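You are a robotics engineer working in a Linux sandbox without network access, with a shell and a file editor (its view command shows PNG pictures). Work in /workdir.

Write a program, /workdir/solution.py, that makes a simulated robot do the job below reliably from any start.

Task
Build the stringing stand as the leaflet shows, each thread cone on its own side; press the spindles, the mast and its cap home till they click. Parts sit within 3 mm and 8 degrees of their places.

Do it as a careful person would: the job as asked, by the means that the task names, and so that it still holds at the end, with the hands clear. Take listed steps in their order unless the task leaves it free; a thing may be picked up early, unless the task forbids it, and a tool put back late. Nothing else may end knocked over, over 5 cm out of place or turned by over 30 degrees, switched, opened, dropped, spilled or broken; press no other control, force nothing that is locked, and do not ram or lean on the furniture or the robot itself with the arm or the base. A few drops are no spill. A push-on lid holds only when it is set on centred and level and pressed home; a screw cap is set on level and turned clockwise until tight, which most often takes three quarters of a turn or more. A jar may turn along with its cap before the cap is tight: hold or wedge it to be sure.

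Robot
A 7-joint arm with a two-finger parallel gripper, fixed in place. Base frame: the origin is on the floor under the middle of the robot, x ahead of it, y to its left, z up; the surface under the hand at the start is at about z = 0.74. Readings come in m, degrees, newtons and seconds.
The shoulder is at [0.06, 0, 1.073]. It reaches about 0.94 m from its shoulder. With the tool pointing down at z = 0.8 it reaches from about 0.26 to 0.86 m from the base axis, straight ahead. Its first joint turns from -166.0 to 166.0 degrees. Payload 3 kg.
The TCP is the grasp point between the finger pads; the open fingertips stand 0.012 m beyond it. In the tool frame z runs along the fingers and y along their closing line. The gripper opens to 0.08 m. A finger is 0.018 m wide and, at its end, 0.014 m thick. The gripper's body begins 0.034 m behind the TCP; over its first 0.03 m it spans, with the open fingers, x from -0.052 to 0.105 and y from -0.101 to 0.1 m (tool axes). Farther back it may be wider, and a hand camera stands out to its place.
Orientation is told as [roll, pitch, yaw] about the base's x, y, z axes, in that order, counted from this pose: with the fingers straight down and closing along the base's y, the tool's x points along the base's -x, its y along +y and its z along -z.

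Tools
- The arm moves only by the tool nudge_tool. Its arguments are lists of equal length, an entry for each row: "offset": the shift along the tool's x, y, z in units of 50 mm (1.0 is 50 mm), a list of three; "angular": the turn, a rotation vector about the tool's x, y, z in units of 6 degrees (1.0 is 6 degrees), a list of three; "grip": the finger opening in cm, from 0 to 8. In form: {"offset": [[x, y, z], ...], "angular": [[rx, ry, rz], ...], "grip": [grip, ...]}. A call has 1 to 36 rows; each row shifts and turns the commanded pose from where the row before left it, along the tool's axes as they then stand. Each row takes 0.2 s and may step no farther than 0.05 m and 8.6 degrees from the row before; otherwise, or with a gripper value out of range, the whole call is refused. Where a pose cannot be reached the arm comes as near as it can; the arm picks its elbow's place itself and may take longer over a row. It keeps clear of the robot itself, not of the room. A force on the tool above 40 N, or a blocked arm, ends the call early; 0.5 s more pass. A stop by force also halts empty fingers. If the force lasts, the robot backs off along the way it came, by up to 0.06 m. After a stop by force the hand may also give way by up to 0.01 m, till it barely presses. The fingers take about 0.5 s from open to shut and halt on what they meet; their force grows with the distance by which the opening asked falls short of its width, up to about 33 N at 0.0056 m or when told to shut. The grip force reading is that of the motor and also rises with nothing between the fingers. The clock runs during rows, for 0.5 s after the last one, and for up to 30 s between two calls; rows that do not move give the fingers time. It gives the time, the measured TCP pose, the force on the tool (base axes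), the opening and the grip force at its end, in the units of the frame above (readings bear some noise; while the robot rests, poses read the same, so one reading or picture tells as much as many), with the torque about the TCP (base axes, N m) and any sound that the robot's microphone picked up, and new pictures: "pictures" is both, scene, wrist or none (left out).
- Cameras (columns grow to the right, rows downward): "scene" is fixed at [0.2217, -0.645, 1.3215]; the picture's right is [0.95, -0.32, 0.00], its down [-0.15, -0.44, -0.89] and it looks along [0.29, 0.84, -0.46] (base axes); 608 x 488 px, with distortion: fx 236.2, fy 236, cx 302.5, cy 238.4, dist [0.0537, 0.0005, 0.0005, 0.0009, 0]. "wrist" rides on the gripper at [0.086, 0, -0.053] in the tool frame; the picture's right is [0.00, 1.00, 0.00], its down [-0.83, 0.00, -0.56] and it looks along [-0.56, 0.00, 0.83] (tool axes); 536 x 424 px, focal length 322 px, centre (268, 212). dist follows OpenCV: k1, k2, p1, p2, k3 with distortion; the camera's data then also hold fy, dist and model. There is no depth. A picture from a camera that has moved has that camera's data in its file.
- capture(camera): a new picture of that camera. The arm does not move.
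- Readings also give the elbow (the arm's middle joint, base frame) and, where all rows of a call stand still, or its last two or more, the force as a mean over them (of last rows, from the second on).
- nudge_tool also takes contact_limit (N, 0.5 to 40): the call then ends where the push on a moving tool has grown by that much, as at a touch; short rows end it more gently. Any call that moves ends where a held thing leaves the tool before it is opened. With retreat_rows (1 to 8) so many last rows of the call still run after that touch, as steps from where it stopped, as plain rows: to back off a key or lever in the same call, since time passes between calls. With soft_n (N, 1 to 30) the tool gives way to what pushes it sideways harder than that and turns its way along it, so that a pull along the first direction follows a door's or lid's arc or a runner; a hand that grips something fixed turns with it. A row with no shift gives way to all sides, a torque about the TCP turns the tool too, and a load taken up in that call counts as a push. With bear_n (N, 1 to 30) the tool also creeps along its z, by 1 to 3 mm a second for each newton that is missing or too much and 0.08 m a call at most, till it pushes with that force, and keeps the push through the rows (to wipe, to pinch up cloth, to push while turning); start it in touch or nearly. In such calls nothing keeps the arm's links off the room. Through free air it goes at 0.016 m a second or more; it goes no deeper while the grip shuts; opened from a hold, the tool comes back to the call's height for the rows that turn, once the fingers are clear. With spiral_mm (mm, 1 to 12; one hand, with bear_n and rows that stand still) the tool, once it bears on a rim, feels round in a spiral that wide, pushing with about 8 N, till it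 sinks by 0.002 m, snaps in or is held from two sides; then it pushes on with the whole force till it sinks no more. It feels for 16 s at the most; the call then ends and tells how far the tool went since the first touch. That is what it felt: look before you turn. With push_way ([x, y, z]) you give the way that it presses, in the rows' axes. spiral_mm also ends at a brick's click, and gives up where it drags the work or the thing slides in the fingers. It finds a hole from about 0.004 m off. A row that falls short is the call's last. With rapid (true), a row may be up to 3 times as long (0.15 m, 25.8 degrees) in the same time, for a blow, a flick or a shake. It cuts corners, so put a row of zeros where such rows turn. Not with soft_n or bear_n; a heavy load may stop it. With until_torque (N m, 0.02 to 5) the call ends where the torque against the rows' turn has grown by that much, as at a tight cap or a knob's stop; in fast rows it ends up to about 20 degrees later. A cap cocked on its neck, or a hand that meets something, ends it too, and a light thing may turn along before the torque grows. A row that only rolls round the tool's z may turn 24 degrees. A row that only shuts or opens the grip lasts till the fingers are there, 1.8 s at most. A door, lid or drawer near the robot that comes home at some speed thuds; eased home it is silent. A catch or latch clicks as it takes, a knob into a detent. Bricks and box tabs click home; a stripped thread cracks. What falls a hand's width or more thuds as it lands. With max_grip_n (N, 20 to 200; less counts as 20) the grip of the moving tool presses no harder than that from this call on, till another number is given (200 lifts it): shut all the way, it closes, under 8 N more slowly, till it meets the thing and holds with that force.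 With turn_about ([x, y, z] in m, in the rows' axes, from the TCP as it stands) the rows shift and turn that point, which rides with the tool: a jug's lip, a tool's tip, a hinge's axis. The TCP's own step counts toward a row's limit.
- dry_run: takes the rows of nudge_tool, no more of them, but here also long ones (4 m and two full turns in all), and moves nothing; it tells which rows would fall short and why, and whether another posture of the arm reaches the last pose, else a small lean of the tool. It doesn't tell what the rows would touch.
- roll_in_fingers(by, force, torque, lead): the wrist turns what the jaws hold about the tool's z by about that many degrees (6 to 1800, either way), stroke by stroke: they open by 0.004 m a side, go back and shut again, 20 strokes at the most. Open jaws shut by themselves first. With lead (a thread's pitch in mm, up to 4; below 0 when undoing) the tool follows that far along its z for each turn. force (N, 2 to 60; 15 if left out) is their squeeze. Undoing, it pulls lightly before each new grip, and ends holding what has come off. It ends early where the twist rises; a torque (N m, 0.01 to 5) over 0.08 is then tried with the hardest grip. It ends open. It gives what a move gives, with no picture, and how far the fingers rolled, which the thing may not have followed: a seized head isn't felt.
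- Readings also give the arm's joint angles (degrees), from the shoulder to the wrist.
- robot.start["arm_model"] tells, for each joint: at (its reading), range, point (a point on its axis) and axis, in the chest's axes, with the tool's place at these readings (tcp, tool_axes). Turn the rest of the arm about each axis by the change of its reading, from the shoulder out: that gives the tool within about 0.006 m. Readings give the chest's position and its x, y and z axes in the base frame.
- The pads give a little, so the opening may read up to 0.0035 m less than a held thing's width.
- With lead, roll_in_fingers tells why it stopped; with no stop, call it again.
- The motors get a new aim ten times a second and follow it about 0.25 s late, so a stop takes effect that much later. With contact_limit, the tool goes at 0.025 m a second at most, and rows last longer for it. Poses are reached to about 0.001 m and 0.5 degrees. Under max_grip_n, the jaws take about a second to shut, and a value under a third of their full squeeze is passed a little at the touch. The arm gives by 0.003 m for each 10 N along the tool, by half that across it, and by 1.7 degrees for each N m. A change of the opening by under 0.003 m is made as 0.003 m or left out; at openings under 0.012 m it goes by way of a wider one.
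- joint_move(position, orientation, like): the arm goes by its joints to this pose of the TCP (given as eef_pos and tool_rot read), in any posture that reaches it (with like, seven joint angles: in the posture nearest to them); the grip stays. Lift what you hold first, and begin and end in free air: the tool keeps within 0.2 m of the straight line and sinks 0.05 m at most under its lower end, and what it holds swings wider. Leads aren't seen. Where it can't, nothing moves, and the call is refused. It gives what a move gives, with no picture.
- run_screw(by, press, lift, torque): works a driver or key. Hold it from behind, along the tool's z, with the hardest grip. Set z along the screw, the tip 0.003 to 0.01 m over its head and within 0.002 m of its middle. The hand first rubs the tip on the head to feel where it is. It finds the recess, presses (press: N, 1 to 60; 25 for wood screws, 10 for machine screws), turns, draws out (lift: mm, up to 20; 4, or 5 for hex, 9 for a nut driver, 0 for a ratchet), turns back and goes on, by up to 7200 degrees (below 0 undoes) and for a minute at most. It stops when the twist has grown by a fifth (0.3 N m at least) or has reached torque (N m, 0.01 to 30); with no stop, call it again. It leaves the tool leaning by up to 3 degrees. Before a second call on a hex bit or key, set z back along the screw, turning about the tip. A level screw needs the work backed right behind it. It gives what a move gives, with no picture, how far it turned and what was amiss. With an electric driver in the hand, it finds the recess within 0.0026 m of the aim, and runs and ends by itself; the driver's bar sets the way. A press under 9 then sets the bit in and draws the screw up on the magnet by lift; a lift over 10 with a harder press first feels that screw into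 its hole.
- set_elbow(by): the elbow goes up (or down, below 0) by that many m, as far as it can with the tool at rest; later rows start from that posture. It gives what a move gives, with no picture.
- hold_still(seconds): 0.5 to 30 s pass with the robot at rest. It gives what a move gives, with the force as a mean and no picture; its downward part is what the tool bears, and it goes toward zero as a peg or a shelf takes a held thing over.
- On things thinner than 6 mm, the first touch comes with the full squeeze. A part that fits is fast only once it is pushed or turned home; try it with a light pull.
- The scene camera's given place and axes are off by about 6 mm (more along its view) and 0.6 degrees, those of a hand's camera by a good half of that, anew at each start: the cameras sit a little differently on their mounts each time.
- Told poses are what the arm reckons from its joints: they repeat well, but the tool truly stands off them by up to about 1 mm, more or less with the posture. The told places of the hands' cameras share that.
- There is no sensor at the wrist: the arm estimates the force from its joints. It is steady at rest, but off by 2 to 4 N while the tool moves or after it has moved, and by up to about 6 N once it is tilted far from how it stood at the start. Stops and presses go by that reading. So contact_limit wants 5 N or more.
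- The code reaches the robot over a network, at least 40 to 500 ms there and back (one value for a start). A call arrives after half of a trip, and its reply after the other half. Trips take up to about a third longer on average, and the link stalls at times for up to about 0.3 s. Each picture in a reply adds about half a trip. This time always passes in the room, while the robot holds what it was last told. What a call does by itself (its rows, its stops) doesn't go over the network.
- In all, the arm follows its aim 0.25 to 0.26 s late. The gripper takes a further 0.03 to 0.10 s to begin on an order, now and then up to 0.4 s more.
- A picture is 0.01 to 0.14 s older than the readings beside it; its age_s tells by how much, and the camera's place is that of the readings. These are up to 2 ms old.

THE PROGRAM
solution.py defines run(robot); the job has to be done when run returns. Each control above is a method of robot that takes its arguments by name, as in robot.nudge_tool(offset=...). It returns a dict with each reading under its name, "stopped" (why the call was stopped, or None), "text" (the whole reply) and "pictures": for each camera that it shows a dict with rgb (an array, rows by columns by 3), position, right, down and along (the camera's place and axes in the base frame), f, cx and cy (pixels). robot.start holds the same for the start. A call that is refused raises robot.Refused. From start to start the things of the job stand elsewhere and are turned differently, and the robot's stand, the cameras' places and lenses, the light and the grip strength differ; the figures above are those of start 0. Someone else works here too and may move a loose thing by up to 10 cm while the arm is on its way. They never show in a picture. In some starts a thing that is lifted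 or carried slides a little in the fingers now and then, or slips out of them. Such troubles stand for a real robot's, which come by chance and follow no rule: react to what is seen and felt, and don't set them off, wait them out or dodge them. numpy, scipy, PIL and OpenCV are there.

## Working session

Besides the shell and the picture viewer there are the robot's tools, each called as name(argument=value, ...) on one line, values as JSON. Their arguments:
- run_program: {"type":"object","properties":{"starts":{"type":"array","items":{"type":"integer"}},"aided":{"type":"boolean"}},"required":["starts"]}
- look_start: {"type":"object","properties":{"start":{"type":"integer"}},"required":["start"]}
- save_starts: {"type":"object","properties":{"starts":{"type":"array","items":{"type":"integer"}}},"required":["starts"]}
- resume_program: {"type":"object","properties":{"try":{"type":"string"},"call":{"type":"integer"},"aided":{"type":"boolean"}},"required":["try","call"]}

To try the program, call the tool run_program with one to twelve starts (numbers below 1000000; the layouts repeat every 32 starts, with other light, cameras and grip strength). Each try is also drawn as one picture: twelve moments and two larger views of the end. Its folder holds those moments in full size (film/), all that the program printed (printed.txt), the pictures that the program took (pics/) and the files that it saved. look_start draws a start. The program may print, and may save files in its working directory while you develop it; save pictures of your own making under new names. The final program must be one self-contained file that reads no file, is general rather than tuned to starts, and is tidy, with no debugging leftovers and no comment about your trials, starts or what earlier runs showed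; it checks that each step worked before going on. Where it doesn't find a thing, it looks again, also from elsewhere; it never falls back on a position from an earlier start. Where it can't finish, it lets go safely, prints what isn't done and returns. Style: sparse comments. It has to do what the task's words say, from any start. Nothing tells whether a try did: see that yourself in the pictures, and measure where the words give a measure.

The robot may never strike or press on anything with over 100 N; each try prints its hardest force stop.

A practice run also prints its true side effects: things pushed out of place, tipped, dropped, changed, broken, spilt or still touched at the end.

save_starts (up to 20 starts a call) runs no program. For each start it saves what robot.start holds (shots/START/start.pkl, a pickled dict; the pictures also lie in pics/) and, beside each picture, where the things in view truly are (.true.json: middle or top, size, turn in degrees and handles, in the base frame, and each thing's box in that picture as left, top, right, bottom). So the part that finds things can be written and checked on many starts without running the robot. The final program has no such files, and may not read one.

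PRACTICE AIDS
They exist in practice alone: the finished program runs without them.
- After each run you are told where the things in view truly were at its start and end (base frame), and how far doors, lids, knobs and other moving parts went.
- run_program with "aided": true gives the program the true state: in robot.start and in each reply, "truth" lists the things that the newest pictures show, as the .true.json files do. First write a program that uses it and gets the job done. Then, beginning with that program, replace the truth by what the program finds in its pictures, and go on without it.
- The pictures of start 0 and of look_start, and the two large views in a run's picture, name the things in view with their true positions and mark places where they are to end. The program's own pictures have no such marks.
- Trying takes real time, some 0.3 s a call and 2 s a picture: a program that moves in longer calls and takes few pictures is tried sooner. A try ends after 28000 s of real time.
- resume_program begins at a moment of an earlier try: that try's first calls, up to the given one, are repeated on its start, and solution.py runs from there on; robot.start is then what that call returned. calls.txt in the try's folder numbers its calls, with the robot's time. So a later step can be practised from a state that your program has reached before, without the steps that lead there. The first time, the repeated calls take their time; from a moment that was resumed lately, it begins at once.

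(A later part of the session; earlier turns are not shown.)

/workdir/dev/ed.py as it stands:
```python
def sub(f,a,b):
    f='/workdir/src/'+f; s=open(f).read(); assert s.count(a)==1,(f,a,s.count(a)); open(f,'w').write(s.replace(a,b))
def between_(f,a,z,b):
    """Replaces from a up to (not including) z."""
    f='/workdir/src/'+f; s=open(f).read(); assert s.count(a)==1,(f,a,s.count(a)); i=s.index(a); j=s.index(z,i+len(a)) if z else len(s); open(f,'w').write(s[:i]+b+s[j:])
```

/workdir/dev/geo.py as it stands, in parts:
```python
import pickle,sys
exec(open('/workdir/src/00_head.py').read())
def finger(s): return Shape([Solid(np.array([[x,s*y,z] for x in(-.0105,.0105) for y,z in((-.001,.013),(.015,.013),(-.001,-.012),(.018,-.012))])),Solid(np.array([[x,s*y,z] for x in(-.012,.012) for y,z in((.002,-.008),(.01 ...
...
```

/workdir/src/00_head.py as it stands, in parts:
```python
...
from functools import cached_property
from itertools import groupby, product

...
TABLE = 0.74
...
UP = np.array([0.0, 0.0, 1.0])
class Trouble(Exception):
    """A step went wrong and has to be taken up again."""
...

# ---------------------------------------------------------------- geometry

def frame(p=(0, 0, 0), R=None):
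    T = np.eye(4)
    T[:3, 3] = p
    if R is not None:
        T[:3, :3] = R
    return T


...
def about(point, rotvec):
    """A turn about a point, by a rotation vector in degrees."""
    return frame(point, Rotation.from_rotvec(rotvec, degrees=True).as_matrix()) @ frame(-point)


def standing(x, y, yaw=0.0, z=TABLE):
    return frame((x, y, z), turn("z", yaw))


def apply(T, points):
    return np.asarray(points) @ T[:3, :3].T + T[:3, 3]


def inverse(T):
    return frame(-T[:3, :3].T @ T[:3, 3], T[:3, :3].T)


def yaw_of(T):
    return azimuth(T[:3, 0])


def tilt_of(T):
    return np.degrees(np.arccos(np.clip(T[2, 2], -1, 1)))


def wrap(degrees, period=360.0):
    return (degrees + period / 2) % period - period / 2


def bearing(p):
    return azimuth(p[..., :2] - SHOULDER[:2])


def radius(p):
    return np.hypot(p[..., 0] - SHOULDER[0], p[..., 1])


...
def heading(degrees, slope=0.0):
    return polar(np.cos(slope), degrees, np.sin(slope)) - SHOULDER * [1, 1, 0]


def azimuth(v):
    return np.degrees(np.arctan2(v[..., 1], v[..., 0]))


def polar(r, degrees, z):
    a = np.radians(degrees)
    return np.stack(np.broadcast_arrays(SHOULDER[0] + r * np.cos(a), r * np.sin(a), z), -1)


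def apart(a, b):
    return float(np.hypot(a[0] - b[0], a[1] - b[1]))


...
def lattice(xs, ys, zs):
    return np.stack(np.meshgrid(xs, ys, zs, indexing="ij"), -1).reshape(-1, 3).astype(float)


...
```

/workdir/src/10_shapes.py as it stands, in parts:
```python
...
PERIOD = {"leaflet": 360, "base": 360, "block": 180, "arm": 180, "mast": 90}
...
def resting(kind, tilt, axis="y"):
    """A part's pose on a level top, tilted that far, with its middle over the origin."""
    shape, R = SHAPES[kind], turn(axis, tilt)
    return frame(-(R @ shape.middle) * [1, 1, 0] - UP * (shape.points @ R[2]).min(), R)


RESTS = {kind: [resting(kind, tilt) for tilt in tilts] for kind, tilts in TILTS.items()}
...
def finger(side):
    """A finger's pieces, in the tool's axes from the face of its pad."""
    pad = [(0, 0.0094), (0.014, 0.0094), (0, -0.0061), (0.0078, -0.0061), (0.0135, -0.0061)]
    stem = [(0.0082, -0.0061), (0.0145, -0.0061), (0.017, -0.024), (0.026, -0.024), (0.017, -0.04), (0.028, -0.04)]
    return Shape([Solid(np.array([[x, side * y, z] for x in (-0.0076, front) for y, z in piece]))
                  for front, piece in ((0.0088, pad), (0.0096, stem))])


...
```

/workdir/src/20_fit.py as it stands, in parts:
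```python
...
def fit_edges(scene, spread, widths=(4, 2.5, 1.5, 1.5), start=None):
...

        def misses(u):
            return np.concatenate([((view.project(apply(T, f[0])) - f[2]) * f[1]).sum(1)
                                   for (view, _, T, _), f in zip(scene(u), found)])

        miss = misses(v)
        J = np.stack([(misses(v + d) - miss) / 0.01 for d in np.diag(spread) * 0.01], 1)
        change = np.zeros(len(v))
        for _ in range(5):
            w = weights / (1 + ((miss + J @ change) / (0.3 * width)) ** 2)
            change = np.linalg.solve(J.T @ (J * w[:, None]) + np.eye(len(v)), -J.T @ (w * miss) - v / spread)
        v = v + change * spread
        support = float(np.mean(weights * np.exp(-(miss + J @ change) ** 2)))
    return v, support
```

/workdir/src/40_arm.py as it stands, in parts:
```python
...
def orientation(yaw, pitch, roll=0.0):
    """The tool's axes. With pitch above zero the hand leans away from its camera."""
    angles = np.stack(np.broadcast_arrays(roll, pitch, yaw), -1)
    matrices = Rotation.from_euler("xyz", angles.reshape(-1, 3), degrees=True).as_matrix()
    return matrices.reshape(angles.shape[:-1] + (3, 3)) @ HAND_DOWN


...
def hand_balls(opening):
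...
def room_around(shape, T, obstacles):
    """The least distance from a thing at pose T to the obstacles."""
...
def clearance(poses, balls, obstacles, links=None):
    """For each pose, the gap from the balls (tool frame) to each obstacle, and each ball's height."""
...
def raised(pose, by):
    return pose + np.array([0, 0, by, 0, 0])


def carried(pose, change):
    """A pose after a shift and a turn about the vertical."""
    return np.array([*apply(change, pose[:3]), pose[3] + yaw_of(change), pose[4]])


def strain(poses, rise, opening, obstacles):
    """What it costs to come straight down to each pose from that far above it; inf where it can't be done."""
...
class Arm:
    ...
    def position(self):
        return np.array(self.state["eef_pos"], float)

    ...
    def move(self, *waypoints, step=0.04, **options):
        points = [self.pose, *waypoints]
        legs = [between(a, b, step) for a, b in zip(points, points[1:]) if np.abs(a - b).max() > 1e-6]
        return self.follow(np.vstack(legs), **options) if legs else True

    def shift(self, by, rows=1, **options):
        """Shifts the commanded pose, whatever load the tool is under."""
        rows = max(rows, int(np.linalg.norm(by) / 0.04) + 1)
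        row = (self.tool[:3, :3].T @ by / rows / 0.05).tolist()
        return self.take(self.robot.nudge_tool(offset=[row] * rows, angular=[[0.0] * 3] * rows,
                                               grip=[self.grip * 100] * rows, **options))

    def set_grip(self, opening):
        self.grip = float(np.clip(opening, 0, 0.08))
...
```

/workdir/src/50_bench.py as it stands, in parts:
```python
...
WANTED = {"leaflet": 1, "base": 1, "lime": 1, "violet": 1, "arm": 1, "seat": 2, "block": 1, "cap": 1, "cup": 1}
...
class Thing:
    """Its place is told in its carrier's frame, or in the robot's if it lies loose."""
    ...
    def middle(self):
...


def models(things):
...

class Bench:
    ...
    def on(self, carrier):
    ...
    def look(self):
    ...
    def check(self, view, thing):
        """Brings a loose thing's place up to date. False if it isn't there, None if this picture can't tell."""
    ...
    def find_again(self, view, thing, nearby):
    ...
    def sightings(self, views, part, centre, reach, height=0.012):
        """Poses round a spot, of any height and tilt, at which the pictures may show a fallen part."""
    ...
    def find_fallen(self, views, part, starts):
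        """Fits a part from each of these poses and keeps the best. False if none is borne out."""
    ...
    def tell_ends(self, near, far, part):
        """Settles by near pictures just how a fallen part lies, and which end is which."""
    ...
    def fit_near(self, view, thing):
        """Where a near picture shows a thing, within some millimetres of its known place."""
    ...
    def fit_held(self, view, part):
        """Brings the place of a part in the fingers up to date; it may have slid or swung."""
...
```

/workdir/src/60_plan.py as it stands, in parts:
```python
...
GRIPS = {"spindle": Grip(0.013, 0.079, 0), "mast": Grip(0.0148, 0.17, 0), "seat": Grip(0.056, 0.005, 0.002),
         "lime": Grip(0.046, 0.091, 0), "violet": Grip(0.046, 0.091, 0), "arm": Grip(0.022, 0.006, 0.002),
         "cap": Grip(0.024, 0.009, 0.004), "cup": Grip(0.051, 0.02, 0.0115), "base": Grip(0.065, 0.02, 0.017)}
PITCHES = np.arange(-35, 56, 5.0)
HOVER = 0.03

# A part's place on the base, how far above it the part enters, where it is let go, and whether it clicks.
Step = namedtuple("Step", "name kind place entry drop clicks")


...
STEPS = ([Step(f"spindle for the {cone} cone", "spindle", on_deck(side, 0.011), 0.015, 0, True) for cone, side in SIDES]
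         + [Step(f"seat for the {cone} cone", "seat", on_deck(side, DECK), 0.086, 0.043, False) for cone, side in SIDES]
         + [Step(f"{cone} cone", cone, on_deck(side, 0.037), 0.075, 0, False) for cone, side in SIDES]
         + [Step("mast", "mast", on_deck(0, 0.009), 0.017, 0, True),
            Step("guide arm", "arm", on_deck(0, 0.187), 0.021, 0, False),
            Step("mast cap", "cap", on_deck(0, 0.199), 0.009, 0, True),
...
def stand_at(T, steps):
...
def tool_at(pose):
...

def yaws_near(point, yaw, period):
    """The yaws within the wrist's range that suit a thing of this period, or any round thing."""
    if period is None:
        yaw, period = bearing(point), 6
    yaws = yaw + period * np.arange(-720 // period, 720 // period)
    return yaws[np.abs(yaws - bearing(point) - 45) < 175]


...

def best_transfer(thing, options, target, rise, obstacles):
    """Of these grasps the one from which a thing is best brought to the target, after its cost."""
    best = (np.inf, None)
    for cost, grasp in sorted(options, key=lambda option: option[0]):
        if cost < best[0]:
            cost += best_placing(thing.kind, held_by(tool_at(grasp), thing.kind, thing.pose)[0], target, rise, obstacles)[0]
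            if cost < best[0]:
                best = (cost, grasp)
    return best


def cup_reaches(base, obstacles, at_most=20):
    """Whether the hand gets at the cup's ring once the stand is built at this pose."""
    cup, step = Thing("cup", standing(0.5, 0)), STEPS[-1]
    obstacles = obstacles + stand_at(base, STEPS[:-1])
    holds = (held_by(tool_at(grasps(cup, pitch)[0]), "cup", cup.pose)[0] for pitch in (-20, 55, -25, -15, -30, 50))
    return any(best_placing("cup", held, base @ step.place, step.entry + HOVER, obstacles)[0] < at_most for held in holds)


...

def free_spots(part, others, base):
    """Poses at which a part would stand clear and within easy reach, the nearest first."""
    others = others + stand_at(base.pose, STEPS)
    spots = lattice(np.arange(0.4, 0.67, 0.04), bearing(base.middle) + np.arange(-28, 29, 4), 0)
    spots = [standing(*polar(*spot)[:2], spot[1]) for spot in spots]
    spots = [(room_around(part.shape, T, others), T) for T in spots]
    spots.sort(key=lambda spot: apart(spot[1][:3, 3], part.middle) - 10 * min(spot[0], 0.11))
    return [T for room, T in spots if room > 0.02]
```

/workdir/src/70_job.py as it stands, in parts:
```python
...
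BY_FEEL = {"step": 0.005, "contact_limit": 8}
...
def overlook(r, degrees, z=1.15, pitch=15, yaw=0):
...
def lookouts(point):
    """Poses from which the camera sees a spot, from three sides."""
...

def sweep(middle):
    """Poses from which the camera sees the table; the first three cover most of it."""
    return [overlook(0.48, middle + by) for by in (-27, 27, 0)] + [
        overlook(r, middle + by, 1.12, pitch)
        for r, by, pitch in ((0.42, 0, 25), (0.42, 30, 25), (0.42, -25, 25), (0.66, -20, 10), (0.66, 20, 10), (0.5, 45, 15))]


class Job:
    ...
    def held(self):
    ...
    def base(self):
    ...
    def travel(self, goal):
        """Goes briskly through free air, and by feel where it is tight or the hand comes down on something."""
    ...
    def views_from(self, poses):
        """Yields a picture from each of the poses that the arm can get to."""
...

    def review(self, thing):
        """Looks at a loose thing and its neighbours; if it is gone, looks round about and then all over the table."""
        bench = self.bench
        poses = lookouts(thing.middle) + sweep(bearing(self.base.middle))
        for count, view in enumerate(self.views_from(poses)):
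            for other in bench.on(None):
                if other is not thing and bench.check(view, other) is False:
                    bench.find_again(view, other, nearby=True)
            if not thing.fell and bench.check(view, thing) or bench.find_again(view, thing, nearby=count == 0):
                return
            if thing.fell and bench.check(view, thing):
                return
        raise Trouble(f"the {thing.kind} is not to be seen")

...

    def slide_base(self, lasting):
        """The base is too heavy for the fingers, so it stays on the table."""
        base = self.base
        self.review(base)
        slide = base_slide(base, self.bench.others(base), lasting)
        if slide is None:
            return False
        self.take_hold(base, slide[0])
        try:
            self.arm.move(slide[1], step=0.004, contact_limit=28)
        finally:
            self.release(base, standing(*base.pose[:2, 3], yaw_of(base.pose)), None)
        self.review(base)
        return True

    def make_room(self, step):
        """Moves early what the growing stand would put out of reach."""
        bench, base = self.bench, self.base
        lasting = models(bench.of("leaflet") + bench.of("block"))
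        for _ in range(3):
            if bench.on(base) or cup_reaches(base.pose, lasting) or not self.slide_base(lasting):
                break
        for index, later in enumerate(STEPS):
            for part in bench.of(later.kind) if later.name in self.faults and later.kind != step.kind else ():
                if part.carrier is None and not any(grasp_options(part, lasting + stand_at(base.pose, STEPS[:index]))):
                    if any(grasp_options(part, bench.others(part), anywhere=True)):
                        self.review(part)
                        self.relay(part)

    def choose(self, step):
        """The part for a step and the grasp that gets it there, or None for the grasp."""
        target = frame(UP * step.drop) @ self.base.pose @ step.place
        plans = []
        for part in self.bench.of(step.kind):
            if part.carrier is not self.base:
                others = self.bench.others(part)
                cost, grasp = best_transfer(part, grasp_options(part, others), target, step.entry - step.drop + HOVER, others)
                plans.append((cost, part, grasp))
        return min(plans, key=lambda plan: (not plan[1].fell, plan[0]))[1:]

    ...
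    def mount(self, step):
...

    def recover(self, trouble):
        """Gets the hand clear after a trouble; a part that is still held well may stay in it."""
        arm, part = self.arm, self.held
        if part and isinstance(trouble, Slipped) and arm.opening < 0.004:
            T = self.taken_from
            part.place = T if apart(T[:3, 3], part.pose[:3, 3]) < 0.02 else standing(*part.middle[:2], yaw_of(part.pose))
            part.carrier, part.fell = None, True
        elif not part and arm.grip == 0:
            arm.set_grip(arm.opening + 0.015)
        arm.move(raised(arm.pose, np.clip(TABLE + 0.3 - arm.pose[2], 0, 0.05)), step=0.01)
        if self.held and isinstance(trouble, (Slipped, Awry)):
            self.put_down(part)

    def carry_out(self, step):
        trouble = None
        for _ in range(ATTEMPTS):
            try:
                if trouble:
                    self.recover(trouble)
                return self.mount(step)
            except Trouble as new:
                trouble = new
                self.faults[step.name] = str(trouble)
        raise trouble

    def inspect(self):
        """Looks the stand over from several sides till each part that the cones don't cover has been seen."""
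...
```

```bash
cd /workdir && cat /tmp/bash_jobs.1000/3a97402c03c1/stdout; python3 - <<'E'
exec(open('/workdir/dev/ed.py').read())
between_('60_plan.py','def yaws_near(','def best_transfer(','''def squared(kind, lines):
    """Directions in a thing's frame, turned to the nearest along which the pads can hold it."""
    angles = azimuth(lines)
    return heading(angles - wrap(angles - 90, min(PERIOD[kind], 180)) if kind in PERIOD else angles)


def closings(kind, T, skew=4):
    """The yaws within the wrist's range at which the pads meet a thing less askew than that, and how askew."""
    ahead = bearing(T[:3, 3])
    square = azimuth(T[:3, 1]) - 90 if kind in PERIOD else azimuth(T[:3, 2]) if 3 < tilt_of(T) < 177 else ahead
    yaws = ahead + wrap(square - ahead, 6) + np.arange(-126, 217, 6)
    lines = heading(yaws + 90) @ T[:3, :3]
    askew = np.degrees(np.arccos((lines * squared(kind, lines)).sum(1).clip(-1, 1)))
    return yaws[askew < skew], askew[askew < skew]


def rise_over(shape, T, pose):
    """How far the hand rises from its grip till the fingertips are well over the thing."""
    return max(apply(T, shape.points)[:, 2].max() - pose[2], 0.008) + HOVER


def grip_point(kind):
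    return np.array([0, 0.0325 * (kind == "base"), GRIPS[kind].height])


def held_by(tool, kind, T):
    """A thing's place in the tool's frame once the pads have squared and centred it, and the opening that passes it."""
    place = inverse(tool) @ T
    line = place[:3, :3] @ squared(kind, place[1, :3])
    place = about(np.zeros(3), np.degrees(np.cross(line, [0, 1, 0]))) @ place
    aside = apply(place, grip_point(kind))[1]
    return frame((0, -aside, 0)) @ place, min(GRIPS[kind].width + 0.022 + 2 * abs(aside), 0.08)


def tip_reach(R, direction):
    """How far the fingertips stand beyond the TCP that way."""
    return np.maximum(0.012 * R[:, :, 2] @ direction, 0) + 0.0095 * np.abs(R[:, :, 0] @ direction)


def grasps(thing, yaws, pitch, offset=(0, 0, 0)):
    """The poses in which the hand closes on a thing, with the fingertips clear of its foot and of what it lies on."""
    grip, axis, R = GRIPS[thing.kind], thing.pose[:3, 2], orientation(yaws, pitch)
    point, height = apply(thing.pose, grip_point(thing.kind) + offset), grip.height + offset[2]
    end = height if axis[2] > 0 else thing.shape.high[2] - height
    underside = point[2] - 1 / max(abs(axis[2]) / end, 2 * np.hypot(*axis[:2]) / grip.width)
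    points = point + np.maximum(grip.toe + tip_reach(R, -axis) - height, 0)[:, None] * axis
    points[:, 2] = np.maximum(points[:, 2], underside + 0.0015 + tip_reach(R, -UP))
    return np.column_stack([points, yaws, np.full(len(yaws), pitch)])


def placing(held, target, yaw):
    """The pose with this yaw that brings a part, held thus in the tool's frame, to the target."""
    lean = np.arctan2(heading(yaw) @ target[:3, 2], target[2, 2])
    pitch = wrap(np.degrees(np.arctan2(held[0, 2], -held[2, 2]) + lean))
    return np.array([*(target[:3, 3] - orientation(yaw, pitch) @ held[:3, 3]), yaw, pitch])


def aligned_yaw(held, target):
    return yaw_of(target) - yaw_of(tool_at(placing(held, target, 0)) @ held)


def awkwardness(poses):
    return ((poses[:, 3] - bearing(poses) - 20) / 150) ** 2 + ((poses[:, 4] - 15) / 25) ** 2


def best_placing(kind, held, target, rise, obstacles):
    """The cost and the pose in which a held part is best brought to the target."""
    if not -52 < placing(held, target, 0)[4] < 64 and tilt_of(target) == 0:
        return np.inf, None
    poses = np.array([placing(held, target, yaw) for yaw in closings(kind, target, 1)[0]]).reshape(-1, 5)
    poses = poses[np.abs(poses[:, 4] - 6) < 58]
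    if len(poses) == 0:
        return np.inf, None
    costs = strain(poses, rise, min(GRIPS[kind].width + 0.012, 0.08), obstacles) + awkwardness(poses)
    return costs.min(), poses[costs.argmin()]


def grip_offsets(thing, anywhere):
    """Where along a thing, and how far aside and above, the hand may also close on it."""
    offsets = [(0, 0, 0)]
    if thing.kind == "arm":
        # Next to an obstacle the hand stands aside, and one finger draws the bar in.
        offsets = lattice((0, -0.06, 0.06) if anywhere else 0, (0, -0.024, 0.024), 0)
    elif thing.kind in ("spindle", "mast") and anywhere:
        offsets = lattice(0, 0, np.linspace(0, 0.025 - GRIPS[thing.kind].height, 3))
    lifts = [0] + [0.0015] * thing.fell + [0.006] * (thing.fell and anywhere and thing.kind in ("cap", "cup"))
    return product(offsets, lifts)


def grasp_options(thing, obstacles, anywhere=False):
    """Yields the cost and the pose of the best grasps for each pitch; anywhere, also those that only serve to move it."""
    body = hand_balls(0.08)
    body = body[body[:, 2] < -0.03]
    yaws, askew = closings(thing.kind, thing.pose, 20 if anywhere and thing.fell else 4)
    for pitch in sorted(PITCHES, key=lambda pitch: abs(pitch - 15)) if len(yaws) else ():
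        for offset, lift in grip_offsets(thing, anywhere):
            poses = raised(grasps(thing, yaws, pitch, offset), lift)
            opening = held_by(tool_at(poses[askew.argmin()]), thing.kind, thing.pose)[1]
            costs = strain(poses, rise_over(thing.shape, thing.pose, poses[0]), opening, obstacles) + awkwardness(poses)
            costs += askew + 2000 * lift + 200 * np.abs(offset[:2]).sum()
            costs[clearance(poses, body, models([thing]))[0].min(1) < 0.001] = np.inf
            towards = heading(yaws) @ thing.pose[:3, 2] > 0
            for side in [costs] if tilt_of(thing.pose) < 4 else [np.where(towards == way, costs, np.inf) for way in (True, False)]:
                if side.min() < np.inf:
                    yield side.min(), poses[side.argmin()]


''')
sub('60_plan.py','''held_by(tool_at(grasps(cup, pitch)[0]), "cup"''','''held_by(tool_at(grasps(cup, [0], pitch)[0]), "cup"''')
between_('60_plan.py','def free_spots(',None,'''def rightable(part, obstacles):
    """Whether a lying part can be gripped so that a turn of the hand stands it up."""
    return any(abs(placing(held_by(tool_at(grasp), part.kind, part.pose)[0], np.eye(4), 0)[4] - 6) < 52
               for _, grasp in grasp_options(part, obstacles))


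def layings(part, others, base):
    """Yields poses in which to put a part down, clear and within easy reach: upright first, then leaning, then lying."""
    obstacles = others + stand_at(base.pose, STEPS)
    spots = lattice(np.arange(0.4, 0.67, 0.04), bearing(base.middle) + np.arange(-28, 29, 4), 0)
    for tilt in LAYINGS[part.kind]:
        for way in (180, 135, -135, 90, -90, 0) if tilt else (0,):
            poses = [standing(*polar(*spot)[:2], spot[1] + way) @ resting(part.kind, tilt) for spot in spots]
            rooms = [(room_around(part.shape, T, obstacles), T) for T in poses]
            rooms.sort(key=lambda spot: apart(spot[1][:3, 3], part.middle) - 10 * min(spot[0], 0.11))
            for room, T in rooms[:8 if tilt else None]:
                if room > 0.02 and (tilt < 45 or rightable(Thing(part.kind, T), others)):
                    yield T
''')
sub('60_plan.py','''HOVER = 0.03
''','''HOVER = 0.03
# The tilts at which a part may be let go: it settles upright, or on its side.
LAYINGS = {"spindle": (0, 90), "mast": (0, 90), "lime": (0, 10, 95), "violet": (0, 10, 95), "seat": (0, 20, 90, 95),
           "arm": (0,), "cap": (0, 20, 90, 110), "cup": (0, 20, 76, 100)}
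''')

between_('70_job.py','def sweep(','    """Poses from which the camera sees the table','''def close_ups(point, obstacles):
    """Poses as close over a spot as the things leave room for, from up to three sides."""
    poses = []
    for yaw in (0, 80, -60, 160):
        stack = np.array([overlook(min(radius(point), 0.76), bearing(point), point[2] + up, 15, yaw) for up in (0.13, 0.19, 0.25)])
        poses += list(stack[strain(stack, 0.04, 0.08, obstacles) < 6][:1])
    return poses[:3]


def sweep(middle):
''')
between_('70_job.py','    def review(','    def slide_base(','''    def glance(self, view, but):
        """Brings the places of the other loose things up to date."""
        for thing in self.bench.on(None):
            if thing is not but and not thing.fell and self.bench.check(view, thing) is False:
                self.bench.find_again(view, thing, nearby=True)

    def review(self, thing):
        """Looks at a loose thing and its neighbours; if it is gone, looks round about and then all over the table."""
        bench = self.bench
        poses = [] if thing.fell else lookouts(thing.middle) + sweep(bearing(self.base.middle))
        for count, view in enumerate(self.views_from(poses)):
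            self.glance(view, thing)
            if bench.check(view, thing) or bench.find_again(view, thing, nearby=count == 0):
                return
        if thing.kind not in RESTS or not self.retrace(thing):
            raise Lost(f"the {thing.kind} is not to be seen")

    def retrace(self, part):
        """Finds a part that may lie any way up and on other things: first where it was last, then all over the table."""
        bench, last = self.bench, part.pose
        spots = polar(*lattice((0.45, 0.72), bearing(self.base.middle) + np.array([-36, -12, 12, 36]), TABLE).T)
        guesses = [last] + [self.base.pose @ step.place for step in STEPS if step.kind == part.kind]
        part.fell, self.arm.grip = True, 0.08
        for spot in [part.middle, *sorted(spots, key=lambda spot: apart(spot, part.middle))]:
            far = list(self.views_from(lookouts(spot)))
            for view in far[:1]:
                self.glance(view, part)
            if bench.find_fallen(far, part, bench.sightings(far, part, spot, 0.18) + guesses):
                near = list(self.views_from(close_ups(part.middle, bench.others())))
                if bench.tell_ends(near, far, part):
                    return True
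                part.place = last
        return False

    # ---- taking and putting down

    def take_hold(self, part, grasp):
        arm, bench, before = self.arm, self.bench, part.pose
        rise = rise_over(part.shape, before, grasp)
        arm.grip = held_by(tool_at(grasp), part.kind, before)[1]
        self.travel(raised(grasp, rise))
        support, T = bench.fit_near(bench.look(), part)
        if support < (0.18 if part.fell else 0.25):
            raise Trouble("it is not where it was")
        grasp = carried(grasp, T @ inverse(before))
        arm.move(raised(grasp, rise - 0.012), raised(grasp, 0.002), step=0.005, contact_limit=6)
        if arm.position[2] > grasp[2] + 0.005:
            raise Trouble("the fingers met something")
        arm.shift(grasp[:3] - arm.position)
        # A thin part that lies flat is taken as low as the fingertips get.
        if part.kind not in WANTED and tilt_of(T) > 45 and not arm.shift(-UP * 0.005, rows=5, contact_limit=5):
            arm.shift(UP * 0.001)
        arm.set_grip(0)
        if abs(arm.opening - GRIPS[part.kind].width) > 0.003:
            raise Trouble("the grip missed")
        self.taken_from = T
        part.gripped = part.place = held_by(arm.tool, part.kind, T)[0]
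        part.carrier, part.fell, arm.least_opening = arm, False, arm.opening - 0.004

    def pick(self, part, grasp):
        """Takes a part and lifts it clear, also off a spindle that it has fallen onto."""
        self.take_hold(part, grasp)
        tops = [apply(host.pose, host.shape.high)[2] for host in self.bench.on(self.base) if apart(host.middle, part.middle) < 0.01]
        lift = max([0, *(top - part.pose[2, 3] for top in tops)]) + 0.03
        self.arm.shift(UP * lift, rows=round(lift / 0.0075))

    def release(self, part, place, carrier):
        arm = self.arm
        arm.least_opening = 0.0
        arm.set_grip(GRIPS[part.kind].width + 0.012)
        part.place, part.carrier = place, carrier
        arm.move(raised(arm.pose, rise_over(part.shape, part.pose, arm.pose)), step=0.01)

    def put_down(self, part, planned=None):
        """Sets a held part on the table. Unless it is sure to stand as planned, it counts as fallen."""
        arm, bench, others = self.arm, self.bench, self.bench.others(part)
        bench.fit_held(bench.look(), part)
        for T in chain([] if planned is None else [planned], layings(part, others, self.base)):
            cost, pose = best_placing(part.kind, part.place, T, 2 * HOVER, others)
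            if cost < np.inf:
                self.travel(raised(pose, HOVER))
                bench.fit_held(bench.look(), part)
                pose = placing(part.place, T, pose[3])
                arm.move(raised(pose, 0.012), raised(pose, -0.004), step=0.002, contact_limit=5)
                self.release(part, T, None)
                part.fell = T is not planned or tilt_of(T) > 0 or part.kind not in WANTED
                return
        raise Trouble("no room to put it down")

    def topple(self, part):
        """Tips the guide arm over from its edge with one finger."""
        arm = self.arm
        flat = Thing(part.kind, standing(*part.middle[:2], yaw_of(part.pose), part.middle[2]))
        _, grasp = min(grasp_options(flat, self.bench.others(part)), key=lambda option: option[0], default=(0, None))
        if grasp is not None:
            arm.grip = held_by(tool_at(grasp), part.kind, flat.pose)[1]
            self.travel(raised(grasp, HOVER))
            arm.move(grasp, **BY_FEEL)
            arm.shift(-part.pose[:3, 2] * [1, 1, 0] * (arm.grip / 2 + 0.012), rows=10, contact_limit=8)
            arm.shift(UP * HOVER, rows=4)
        return grasp is not None

    def relay(self, part):
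        """Moves or turns a part so that the hand gets at it well. False if the hand can't take it as things stand."""
        if part.kind == "arm" and abs(part.pose[2, 1]) > 0.7:
            return self.topple(part)
        others = self.bench.others(part)
        options = list(grasp_options(part, others, anywhere=True))
        for T in layings(part, others, self.base) if options else ():
            cost, grasp = best_transfer(part, options, T, 2 * HOVER, others)
            if cost < np.inf:
                self.pick(part, grasp)
                self.put_down(part, T)
                return True
        return False

    def unblock(self, part):
        """Moves away a loose part that keeps the hand from this one. False if that wouldn't help."""
        def within_reach(*gone):
            return any(grasp_options(part, self.bench.others(part, *gone), anywhere=True))

        loose = [other for other in self.bench.on(None) if other.kind in RESTS and other is not part]
        if within_reach() or not within_reach(*loose):
            return False
        loose.sort(key=lambda other: (not within_reach(other), apart(other.middle, part.middle)))
        return any(self.relay(other) for other in loose)

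''')
sub('70_job.py','''                cost, grasp = best_transfer(part, grasp_options(part, others), target,''','''                options = grasp_options(part, others) if tilt_of(part.pose) < 25 else ()
                cost, grasp = best_transfer(part, options, target,''')
sub('70_job.py','''        for _ in range(3):
            part = self.choose(step)[0]''','''        for _ in range(5):
            part = self.choose(step)[0]''')
sub('70_job.py','''                return self.mount(step)
            except Trouble as new:
                trouble = new
                self.faults[step.name] = str(trouble)
''','''                return self.mount(step)
            except Trouble as new:
                trouble = new
                self.faults[step.name] = str(trouble)
                if isinstance(trouble, Lost):
                    break
''')
between_('70_job.py','    def recover(','    def carry_out(','''    def recover(self, trouble):
        """Gets the hand clear after a trouble; a part that is still held well may stay in it."""
        arm, part = self.arm, self.held
        last = part and part.pose
        if not part and arm.grip == 0:
            arm.set_grip(arm.opening + 0.015)
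        arm.move(raised(arm.pose, np.clip(TABLE + 0.3 - arm.pose[2], 0.002, 0.05)), step=0.01)
        if part and arm.opening < 0.004:
            near = apart(self.taken_from[:3, 3], last[:3, 3]) < 0.02
            part.place = self.taken_from if near else standing(*apply(last, part.shape.middle)[:2], yaw_of(last))
            part.carrier, part.fell = None, True
        elif part and isinstance(trouble, (Slipped, Awry)):
            self.put_down(part)

''')
sub('00_head.py','import groupby, product','import chain, groupby, product')
sub('00_head.py','''# ---------------------------------------------------------------- geometry''','''class Lost(Trouble):
    """A thing is nowhere to be seen."""


# ---------------------------------------------------------------- geometry''')
E
```

```text
0 arm 7 ok  True s0.59 m113 e1 t10 | 3 True s0.61 m292 e1 t7 5+8s
9 arm 5 ok  True s0.57 m99 e3 t6 | 3 True s0.60 m258 e1 t5 6+8s
27 arm 0 ok  True s0.50 m77 e2 t4 | 3 True s0.54 m227 e1 t7 4+9s
58 arm 90 ok  True s0.57 m79 e2 t89 | 3 True s0.54 m157 e2 t89 3+5s
1 cap 90 ok  True s0.62 m24 e1 t89 | 3 True s0.66 m76 e0 t90 4+3s
7 cap 0 ok  True s0.74 m49 e3 t0 | 3 True s0.67 m106 e1 t0 3+4s
10 cap 0 ok  True s0.42 m13 e2 t2 | 3 True s0.43 m33 e1 t1 3+4s
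16 cap 0 ok  True s0.62 m32 e2 t0 | 3 True s0.59 m79 e1 t0 4+2s
22 cap 180 ok  True s0.29 m2 e7 t89 | 3 True s0.29 m6 e1 t178 4+3s
24 cap 0 ok  True s0.59 m29 e1 t1 | 3 True s0.59 m82 e0 t1 3+3s
32 cap 0 ok  True s0.53 m23 e1 t1 | 3 True s0.49 m48 e1 t1 3+3s
38 cap 90 ok  True s0.70 m33 e1 t90 | 3 True s0.67 m83 e1 t90 3+3s
44 cap 90 ok  True s0.68 m34 e2 t91 | 3 True s0.62 m75 e0 t91 3+3s
50 cap 0 ok  True s0.34 m6 e1 t3 | 3 True s0.33 m16 e0 t1 3+4s
57 cap 0 ok  True s0.57 m26 e2 t1 | 3 True s0.59 m92 e1 t0 2+3s
59 cap 0 ok  True s0.62 m34 e1 t3 | 3 True s0.57 m72 e1 t0 2+3s
2 cup 0 ok  True s0.56 m106 e1 t7 | 3 True s0.58 m326 e1 t0 11+7s
8 cup 0 ok  True s0.61 m101 e1 t3 | 3 True s0.64 m291 e0 t0 9+4s
11 cup 0 ok  True s0.52 m90 e2 t2 | 3 True s0.52 m258 e1 t2 9+6s
17 cup 0 ok  True s0.57 m105 e1 t1 | 3 True s0.58 m315 e1 t1 6+4s
23 cup 0 ok  True s0.52 m73 e2 t7 | 3 True s0.51 m164 e1 t1 7+5s
25 cup 0 ok  True s0.56 m113 e2 t6 | 3 True s0.57 m337 e1 t0 12+5s
33 cup 0 ok  True s0.46 m47 e1 t7 | 3 True s0.50 m150 e1 t1 8+5s
39 cup 166 ok  True s0.58 m77 e1 t168 | 3 True s0.65 m272 e2 t167 8+9s
45 cup 0 ok  True s0.54 m98 e2 t6 | 3 True s0.57 m328 e1 t1 8+5s
51 cup 12 ok  True s0.60 m129 e2 t9 | 3 True s0.60 m397 e1 t12 7+6s
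56 cup 18 ok  True s0.54 m71 e1 t17 | 3 True s0.58 m212 e1 t18 10+5s
60 cup 0 ok  True s0.55 m106 e2 t5 | 3 True s0.57 m323 e2 t0 6+6s
55 lime 0 ok  True s0.65 m94 e1 t0 | 3 True s0.58 m231 e1 t0 4+11s
5 mast 104 BAD True s0.48 m62 e6 t104 | 3 True s0.45 m133 e4 t76 43+15s
14 mast 0 ok  True s0.36 m22 e2 t0 | 0 True s0.35 m22 e2 t0 45+0s
20 mast 0 ok  True s0.28 m9 e1 t0 | 0 True s0.28 m9 e1 t0 44+0s
26 mast 0 ok  True s0.32 m14 e1 t0 | 0 True s0.32 m14 e1 t0 46+0s
30 mast 90 ok  True s0.49 m64 e3 t92 | 3 True s0.47 m137 e2 t90 48+16s
36 mast 91 ok  True s0.56 m61 e3 t90 | 3 True s0.50 m156 e1 t91 44+12s
42 mast 83 ok  True s0.50 m60 e3 t85 | 3 True s0.48 m149 e0 t83 42+13s
48 mast 90 ok  True s0.62 m109 e5 t91 | 3 True s0.60 m255 e2 t91 55+17s
53 mast 90 ok  True s0.62 m68 e5 t90 | 3 True s0.51 m137 e1 t90 45+16s
6 seat 0 ok  True s0.68 m143 e2 t0 | 3 True s0.66 m364 e1 t0 3+7s
15 seat 0 ok  True s0.42 m45 e3 t5 | 3 True s0.41 m99 e1 t1 4+6s
21 seat 0 ok  True s0.64 m129 e3 t2 | 3 True s0.61 m320 e1 t1 3+6s
31 seat 0 ok  True s0.66 m139 e2 t2 | 3 True s0.64 m374 e1 t0 3+7s
37 seat 12 ok  True s0.66 m142 e1 t12 | 3 True s0.64 m360 e1 t12 4+6s
43 seat 0 ok  True s0.69 m132 e2 t2 | 3 True s0.68 m389 e1 t0 5+6s
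49 seat 0 ok  True s0.64 m125 e2 t1 | 3 True s0.59 m275 e0 t0 2+6s
54 seat 158 ok  True s0.60 m50 e5 t161 | 3 True s0.60 m140 e2 t157 3+7s
3 spindle 0 ok  True s0.68 m36 e1 t0 | 3 True s0.69 m161 e1 t0 19+4s
4 spindle 106 ok  True s0.58 m43 e4 t107 | 3 True s0.65 m175 e1 t106 16+6s
12 spindle 0 ok  True s0.50 m18 e1 t0 | 3 True s0.52 m71 e1 t0 17+7s
13 spindle 0 BAD True s0.42 m13 e191 t94 | 3 True s0.57 m56 e192 t90 16+6s
18 spindle 0 ok  True s0.59 m24 e2 t0 | 3 True s0.53 m85 e2 t0 12+4s
19 spindle 0 ok  True s0.48 m13 e1 t0 | 3 True s0.48 m49 e1 t0 12+5s
28 spindle 90 ok  True s0.62 m62 e2 t90 | 3 True s0.61 m173 e2 t90 14+6s
29 spindle 68 BAD True s0.62 m61 e44 t91 | 3 True s0.67 m233 e44 t90 12+7s
34 spindle 90 ok  True s0.62 m51 e1 t89 | 3 True s0.66 m183 e1 t90 18+6s
35 spindle 0 BAD True s0.64 m51 e143 t88 | 3 True s0.67 m126 e143 t90 15+6s
40 spindle 90 ok  True s0.40 m15 e1 t95 | 3 True s0.49 m88 e1 t90 15+6s
41 spindle 90 ok  True s0.43 m23 e2 t88 | 3 True s0.49 m84 e1 t90 14+6s
46 spindle 0 ok  True s0.67 m32 e1 t0 | 3 True s0.70 m162 e1 t0 17+6s
47 spindle 0 BAD True s0.64 m40 e146 t0 | 3 True s0.64 m69 e146 t0 21+5s
52 spindle 90 ok  True s0.49 m27 e4 t90 | 3 True s0.55 m113 e1 t90 24+8s
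```

```bash
sleep 200; cat /tmp/bash_jobs.1000/3a97402c03c1/stdout
```

```text
0 arm 7 ok  True s0.59 m113 e1 t10 | 3 True s0.61 m292 e1 t7 5+8s
9 arm 5 ok  True s0.57 m99 e3 t6 | 3 True s0.60 m258 e1 t5 6+8s
27 arm 0 ok  True s0.50 m77 e2 t4 | 3 True s0.54 m227 e1 t7 4+9s
58 arm 90 ok  True s0.57 m79 e2 t89 | 3 True s0.54 m157 e2 t89 3+5s
1 cap 90 ok  True s0.62 m24 e1 t89 | 3 True s0.66 m76 e0 t90 4+3s
7 cap 0 ok  True s0.74 m49 e3 t0 | 3 True s0.67 m106 e1 t0 3+4s
10 cap 0 ok  True s0.42 m13 e2 t2 | 3 True s0.43 m33 e1 t1 3+4s
16 cap 0 ok  True s0.62 m32 e2 t0 | 3 True s0.59 m79 e1 t0 4+2s
22 cap 180 ok  True s0.29 m2 e7 t89 | 3 True s0.29 m6 e1 t178 4+3s
24 cap 0 ok  True s0.59 m29 e1 t1 | 3 True s0.59 m82 e0 t1 3+3s
32 cap 0 ok  True s0.53 m23 e1 t1 | 3 True s0.49 m48 e1 t1 3+3s
38 cap 90 ok  True s0.70 m33 e1 t90 | 3 True s0.67 m83 e1 t90 3+3s
44 cap 90 ok  True s0.68 m34 e2 t91 | 3 True s0.62 m75 e0 t91 3+3s
50 cap 0 ok  True s0.34 m6 e1 t3 | 3 True s0.33 m16 e0 t1 3+4s
57 cap 0 ok  True s0.57 m26 e2 t1 | 3 True s0.59 m92 e1 t0 2+3s
59 cap 0 ok  True s0.62 m34 e1 t3 | 3 True s0.57 m72 e1 t0 2+3s
2 cup 0 ok  True s0.56 m106 e1 t7 | 3 True s0.58 m326 e1 t0 11+7s
8 cup 0 ok  True s0.61 m101 e1 t3 | 3 True s0.64 m291 e0 t0 9+4s
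11 cup 0 ok  True s0.52 m90 e2 t2 | 3 True s0.52 m258 e1 t2 9+6s
17 cup 0 ok  True s0.57 m105 e1 t1 | 3 True s0.58 m315 e1 t1 6+4s
23 cup 0 ok  True s0.52 m73 e2 t7 | 3 True s0.51 m164 e1 t1 7+5s
25 cup 0 ok  True s0.56 m113 e2 t6 | 3 True s0.57 m337 e1 t0 12+5s
33 cup 0 ok  True s0.46 m47 e1 t7 | 3 True s0.50 m150 e1 t1 8+5s
39 cup 166 ok  True s0.58 m77 e1 t168 | 3 True s0.65 m272 e2 t167 8+9s
45 cup 0 ok  True s0.54 m98 e2 t6 | 3 True s0.57 m328 e1 t1 8+5s
51 cup 12 ok  True s0.60 m129 e2 t9 | 3 True s0.60 m397 e1 t12 7+6s
56 cup 18 ok  True s0.54 m71 e1 t17 | 3 True s0.58 m212 e1 t18 10+5s
60 cup 0 ok  True s0.55 m106 e2 t5 | 3 True s0.57 m323 e2 t0 6+6s
55 lime 0 ok  True s0.65 m94 e1 t0 | 3 True s0.58 m231 e1 t0 4+11s
5 mast 104 BAD True s0.48 m62 e6 t104 | 3 True s0.45 m133 e4 t76 43+15s
14 mast 0 ok  True s0.36 m22 e2 t0 | 0 True s0.35 m22 e2 t0 45+0s
20 mast 0 ok  True s0.28 m9 e1 t0 | 0 True s0.28 m9 e1 t0 44+0s
26 mast 0 ok  True s0.32 m14 e1 t0 | 0 True s0.32 m14 e1 t0 46+0s
30 mast 90 ok  True s0.49 m64 e3 t92 | 3 True s0.47 m137 e2 t90 48+16s
36 mast 91 ok  True s0.56 m61 e3 t90 | 3 True s0.50 m156 e1 t91 44+12s
42 mast 83 ok  True s0.50 m60 e3 t85 | 3 True s0.48 m149 e0 t83 42+13s
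48 mast 90 ok  True s0.62 m109 e5 t91 | 3 True s0.60 m255 e2 t91 55+17s
53 mast 90 ok  True s0.62 m68 e5 t90 | 3 True s0.51 m137 e1 t90 45+16s
6 seat 0 ok  True s0.68 m143 e2 t0 | 3 True s0.66 m364 e1 t0 3+7s
15 seat 0 ok  True s0.42 m45 e3 t5 | 3 True s0.41 m99 e1 t1 4+6s
21 seat 0 ok  True s0.64 m129 e3 t2 | 3 True s0.61 m320 e1 t1 3+6s
31 seat 0 ok  True s0.66 m139 e2 t2 | 3 True s0.64 m374 e1 t0 3+7s
37 seat 12 ok  True s0.66 m142 e1 t12 | 3 True s0.64 m360 e1 t12 4+6s
43 seat 0 ok  True s0.69 m132 e2 t2 | 3 True s0.68 m389 e1 t0 5+6s
49 seat 0 ok  True s0.64 m125 e2 t1 | 3 True s0.59 m275 e0 t0 2+6s
54 seat 158 ok  True s0.60 m50 e5 t161 | 3 True s0.60 m140 e2 t157 3+7s
3 spindle 0 ok  True s0.68 m36 e1 t0 | 3 True s0.69 m161 e1 t0 19+4s
4 spindle 106 ok  True s0.58 m43 e4 t107 | 3 True s0.65 m175 e1 t106 16+6s
12 spindle 0 ok  True s0.50 m18 e1 t0 | 3 True s0.52 m71 e1 t0 17+7s
13 spindle 0 BAD True s0.42 m13 e191 t94 | 3 True s0.57 m56 e192 t90 16+6s
18 spindle 0 ok  True s0.59 m24 e2 t0 | 3 True s0.53 m85 e2 t0 12+4s
19 spindle 0 ok  True s0.48 m13 e1 t0 | 3 True s0.48 m49 e1 t0 12+5s
28 spindle 90 ok  True s0.62 m62 e2 t90 | 3 True s0.61 m173 e2 t90 14+6s
29 spindle 68 BAD True s0.62 m61 e44 t91 | 3 True s0.67 m233 e44 t90 12+7s
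34 spindle 90 ok  True s0.62 m51 e1 t89 | 3 True s0.66 m183 e1 t90 18+6s
35 spindle 0 BAD True s0.64 m51 e143 t88 | 3 True s0.67 m126 e143 t90 15+6s
40 spindle 90 ok  True s0.40 m15 e1 t95 | 3 True s0.49 m88 e1 t90 15+6s
41 spindle 90 ok  True s0.43 m23 e2 t88 | 3 True s0.49 m84 e1 t90 14+6s
46 spindle 0 ok  True s0.67 m32 e1 t0 | 3 True s0.70 m162 e1 t0 17+6s
47 spindle 0 BAD True s0.64 m40 e146 t0 | 3 True s0.64 m69 e146 t0 21+5s
52 spindle 90 ok  True s0.49 m27 e4 t90 | 3 True s0.55 m113 e1 t90 24+8s
```

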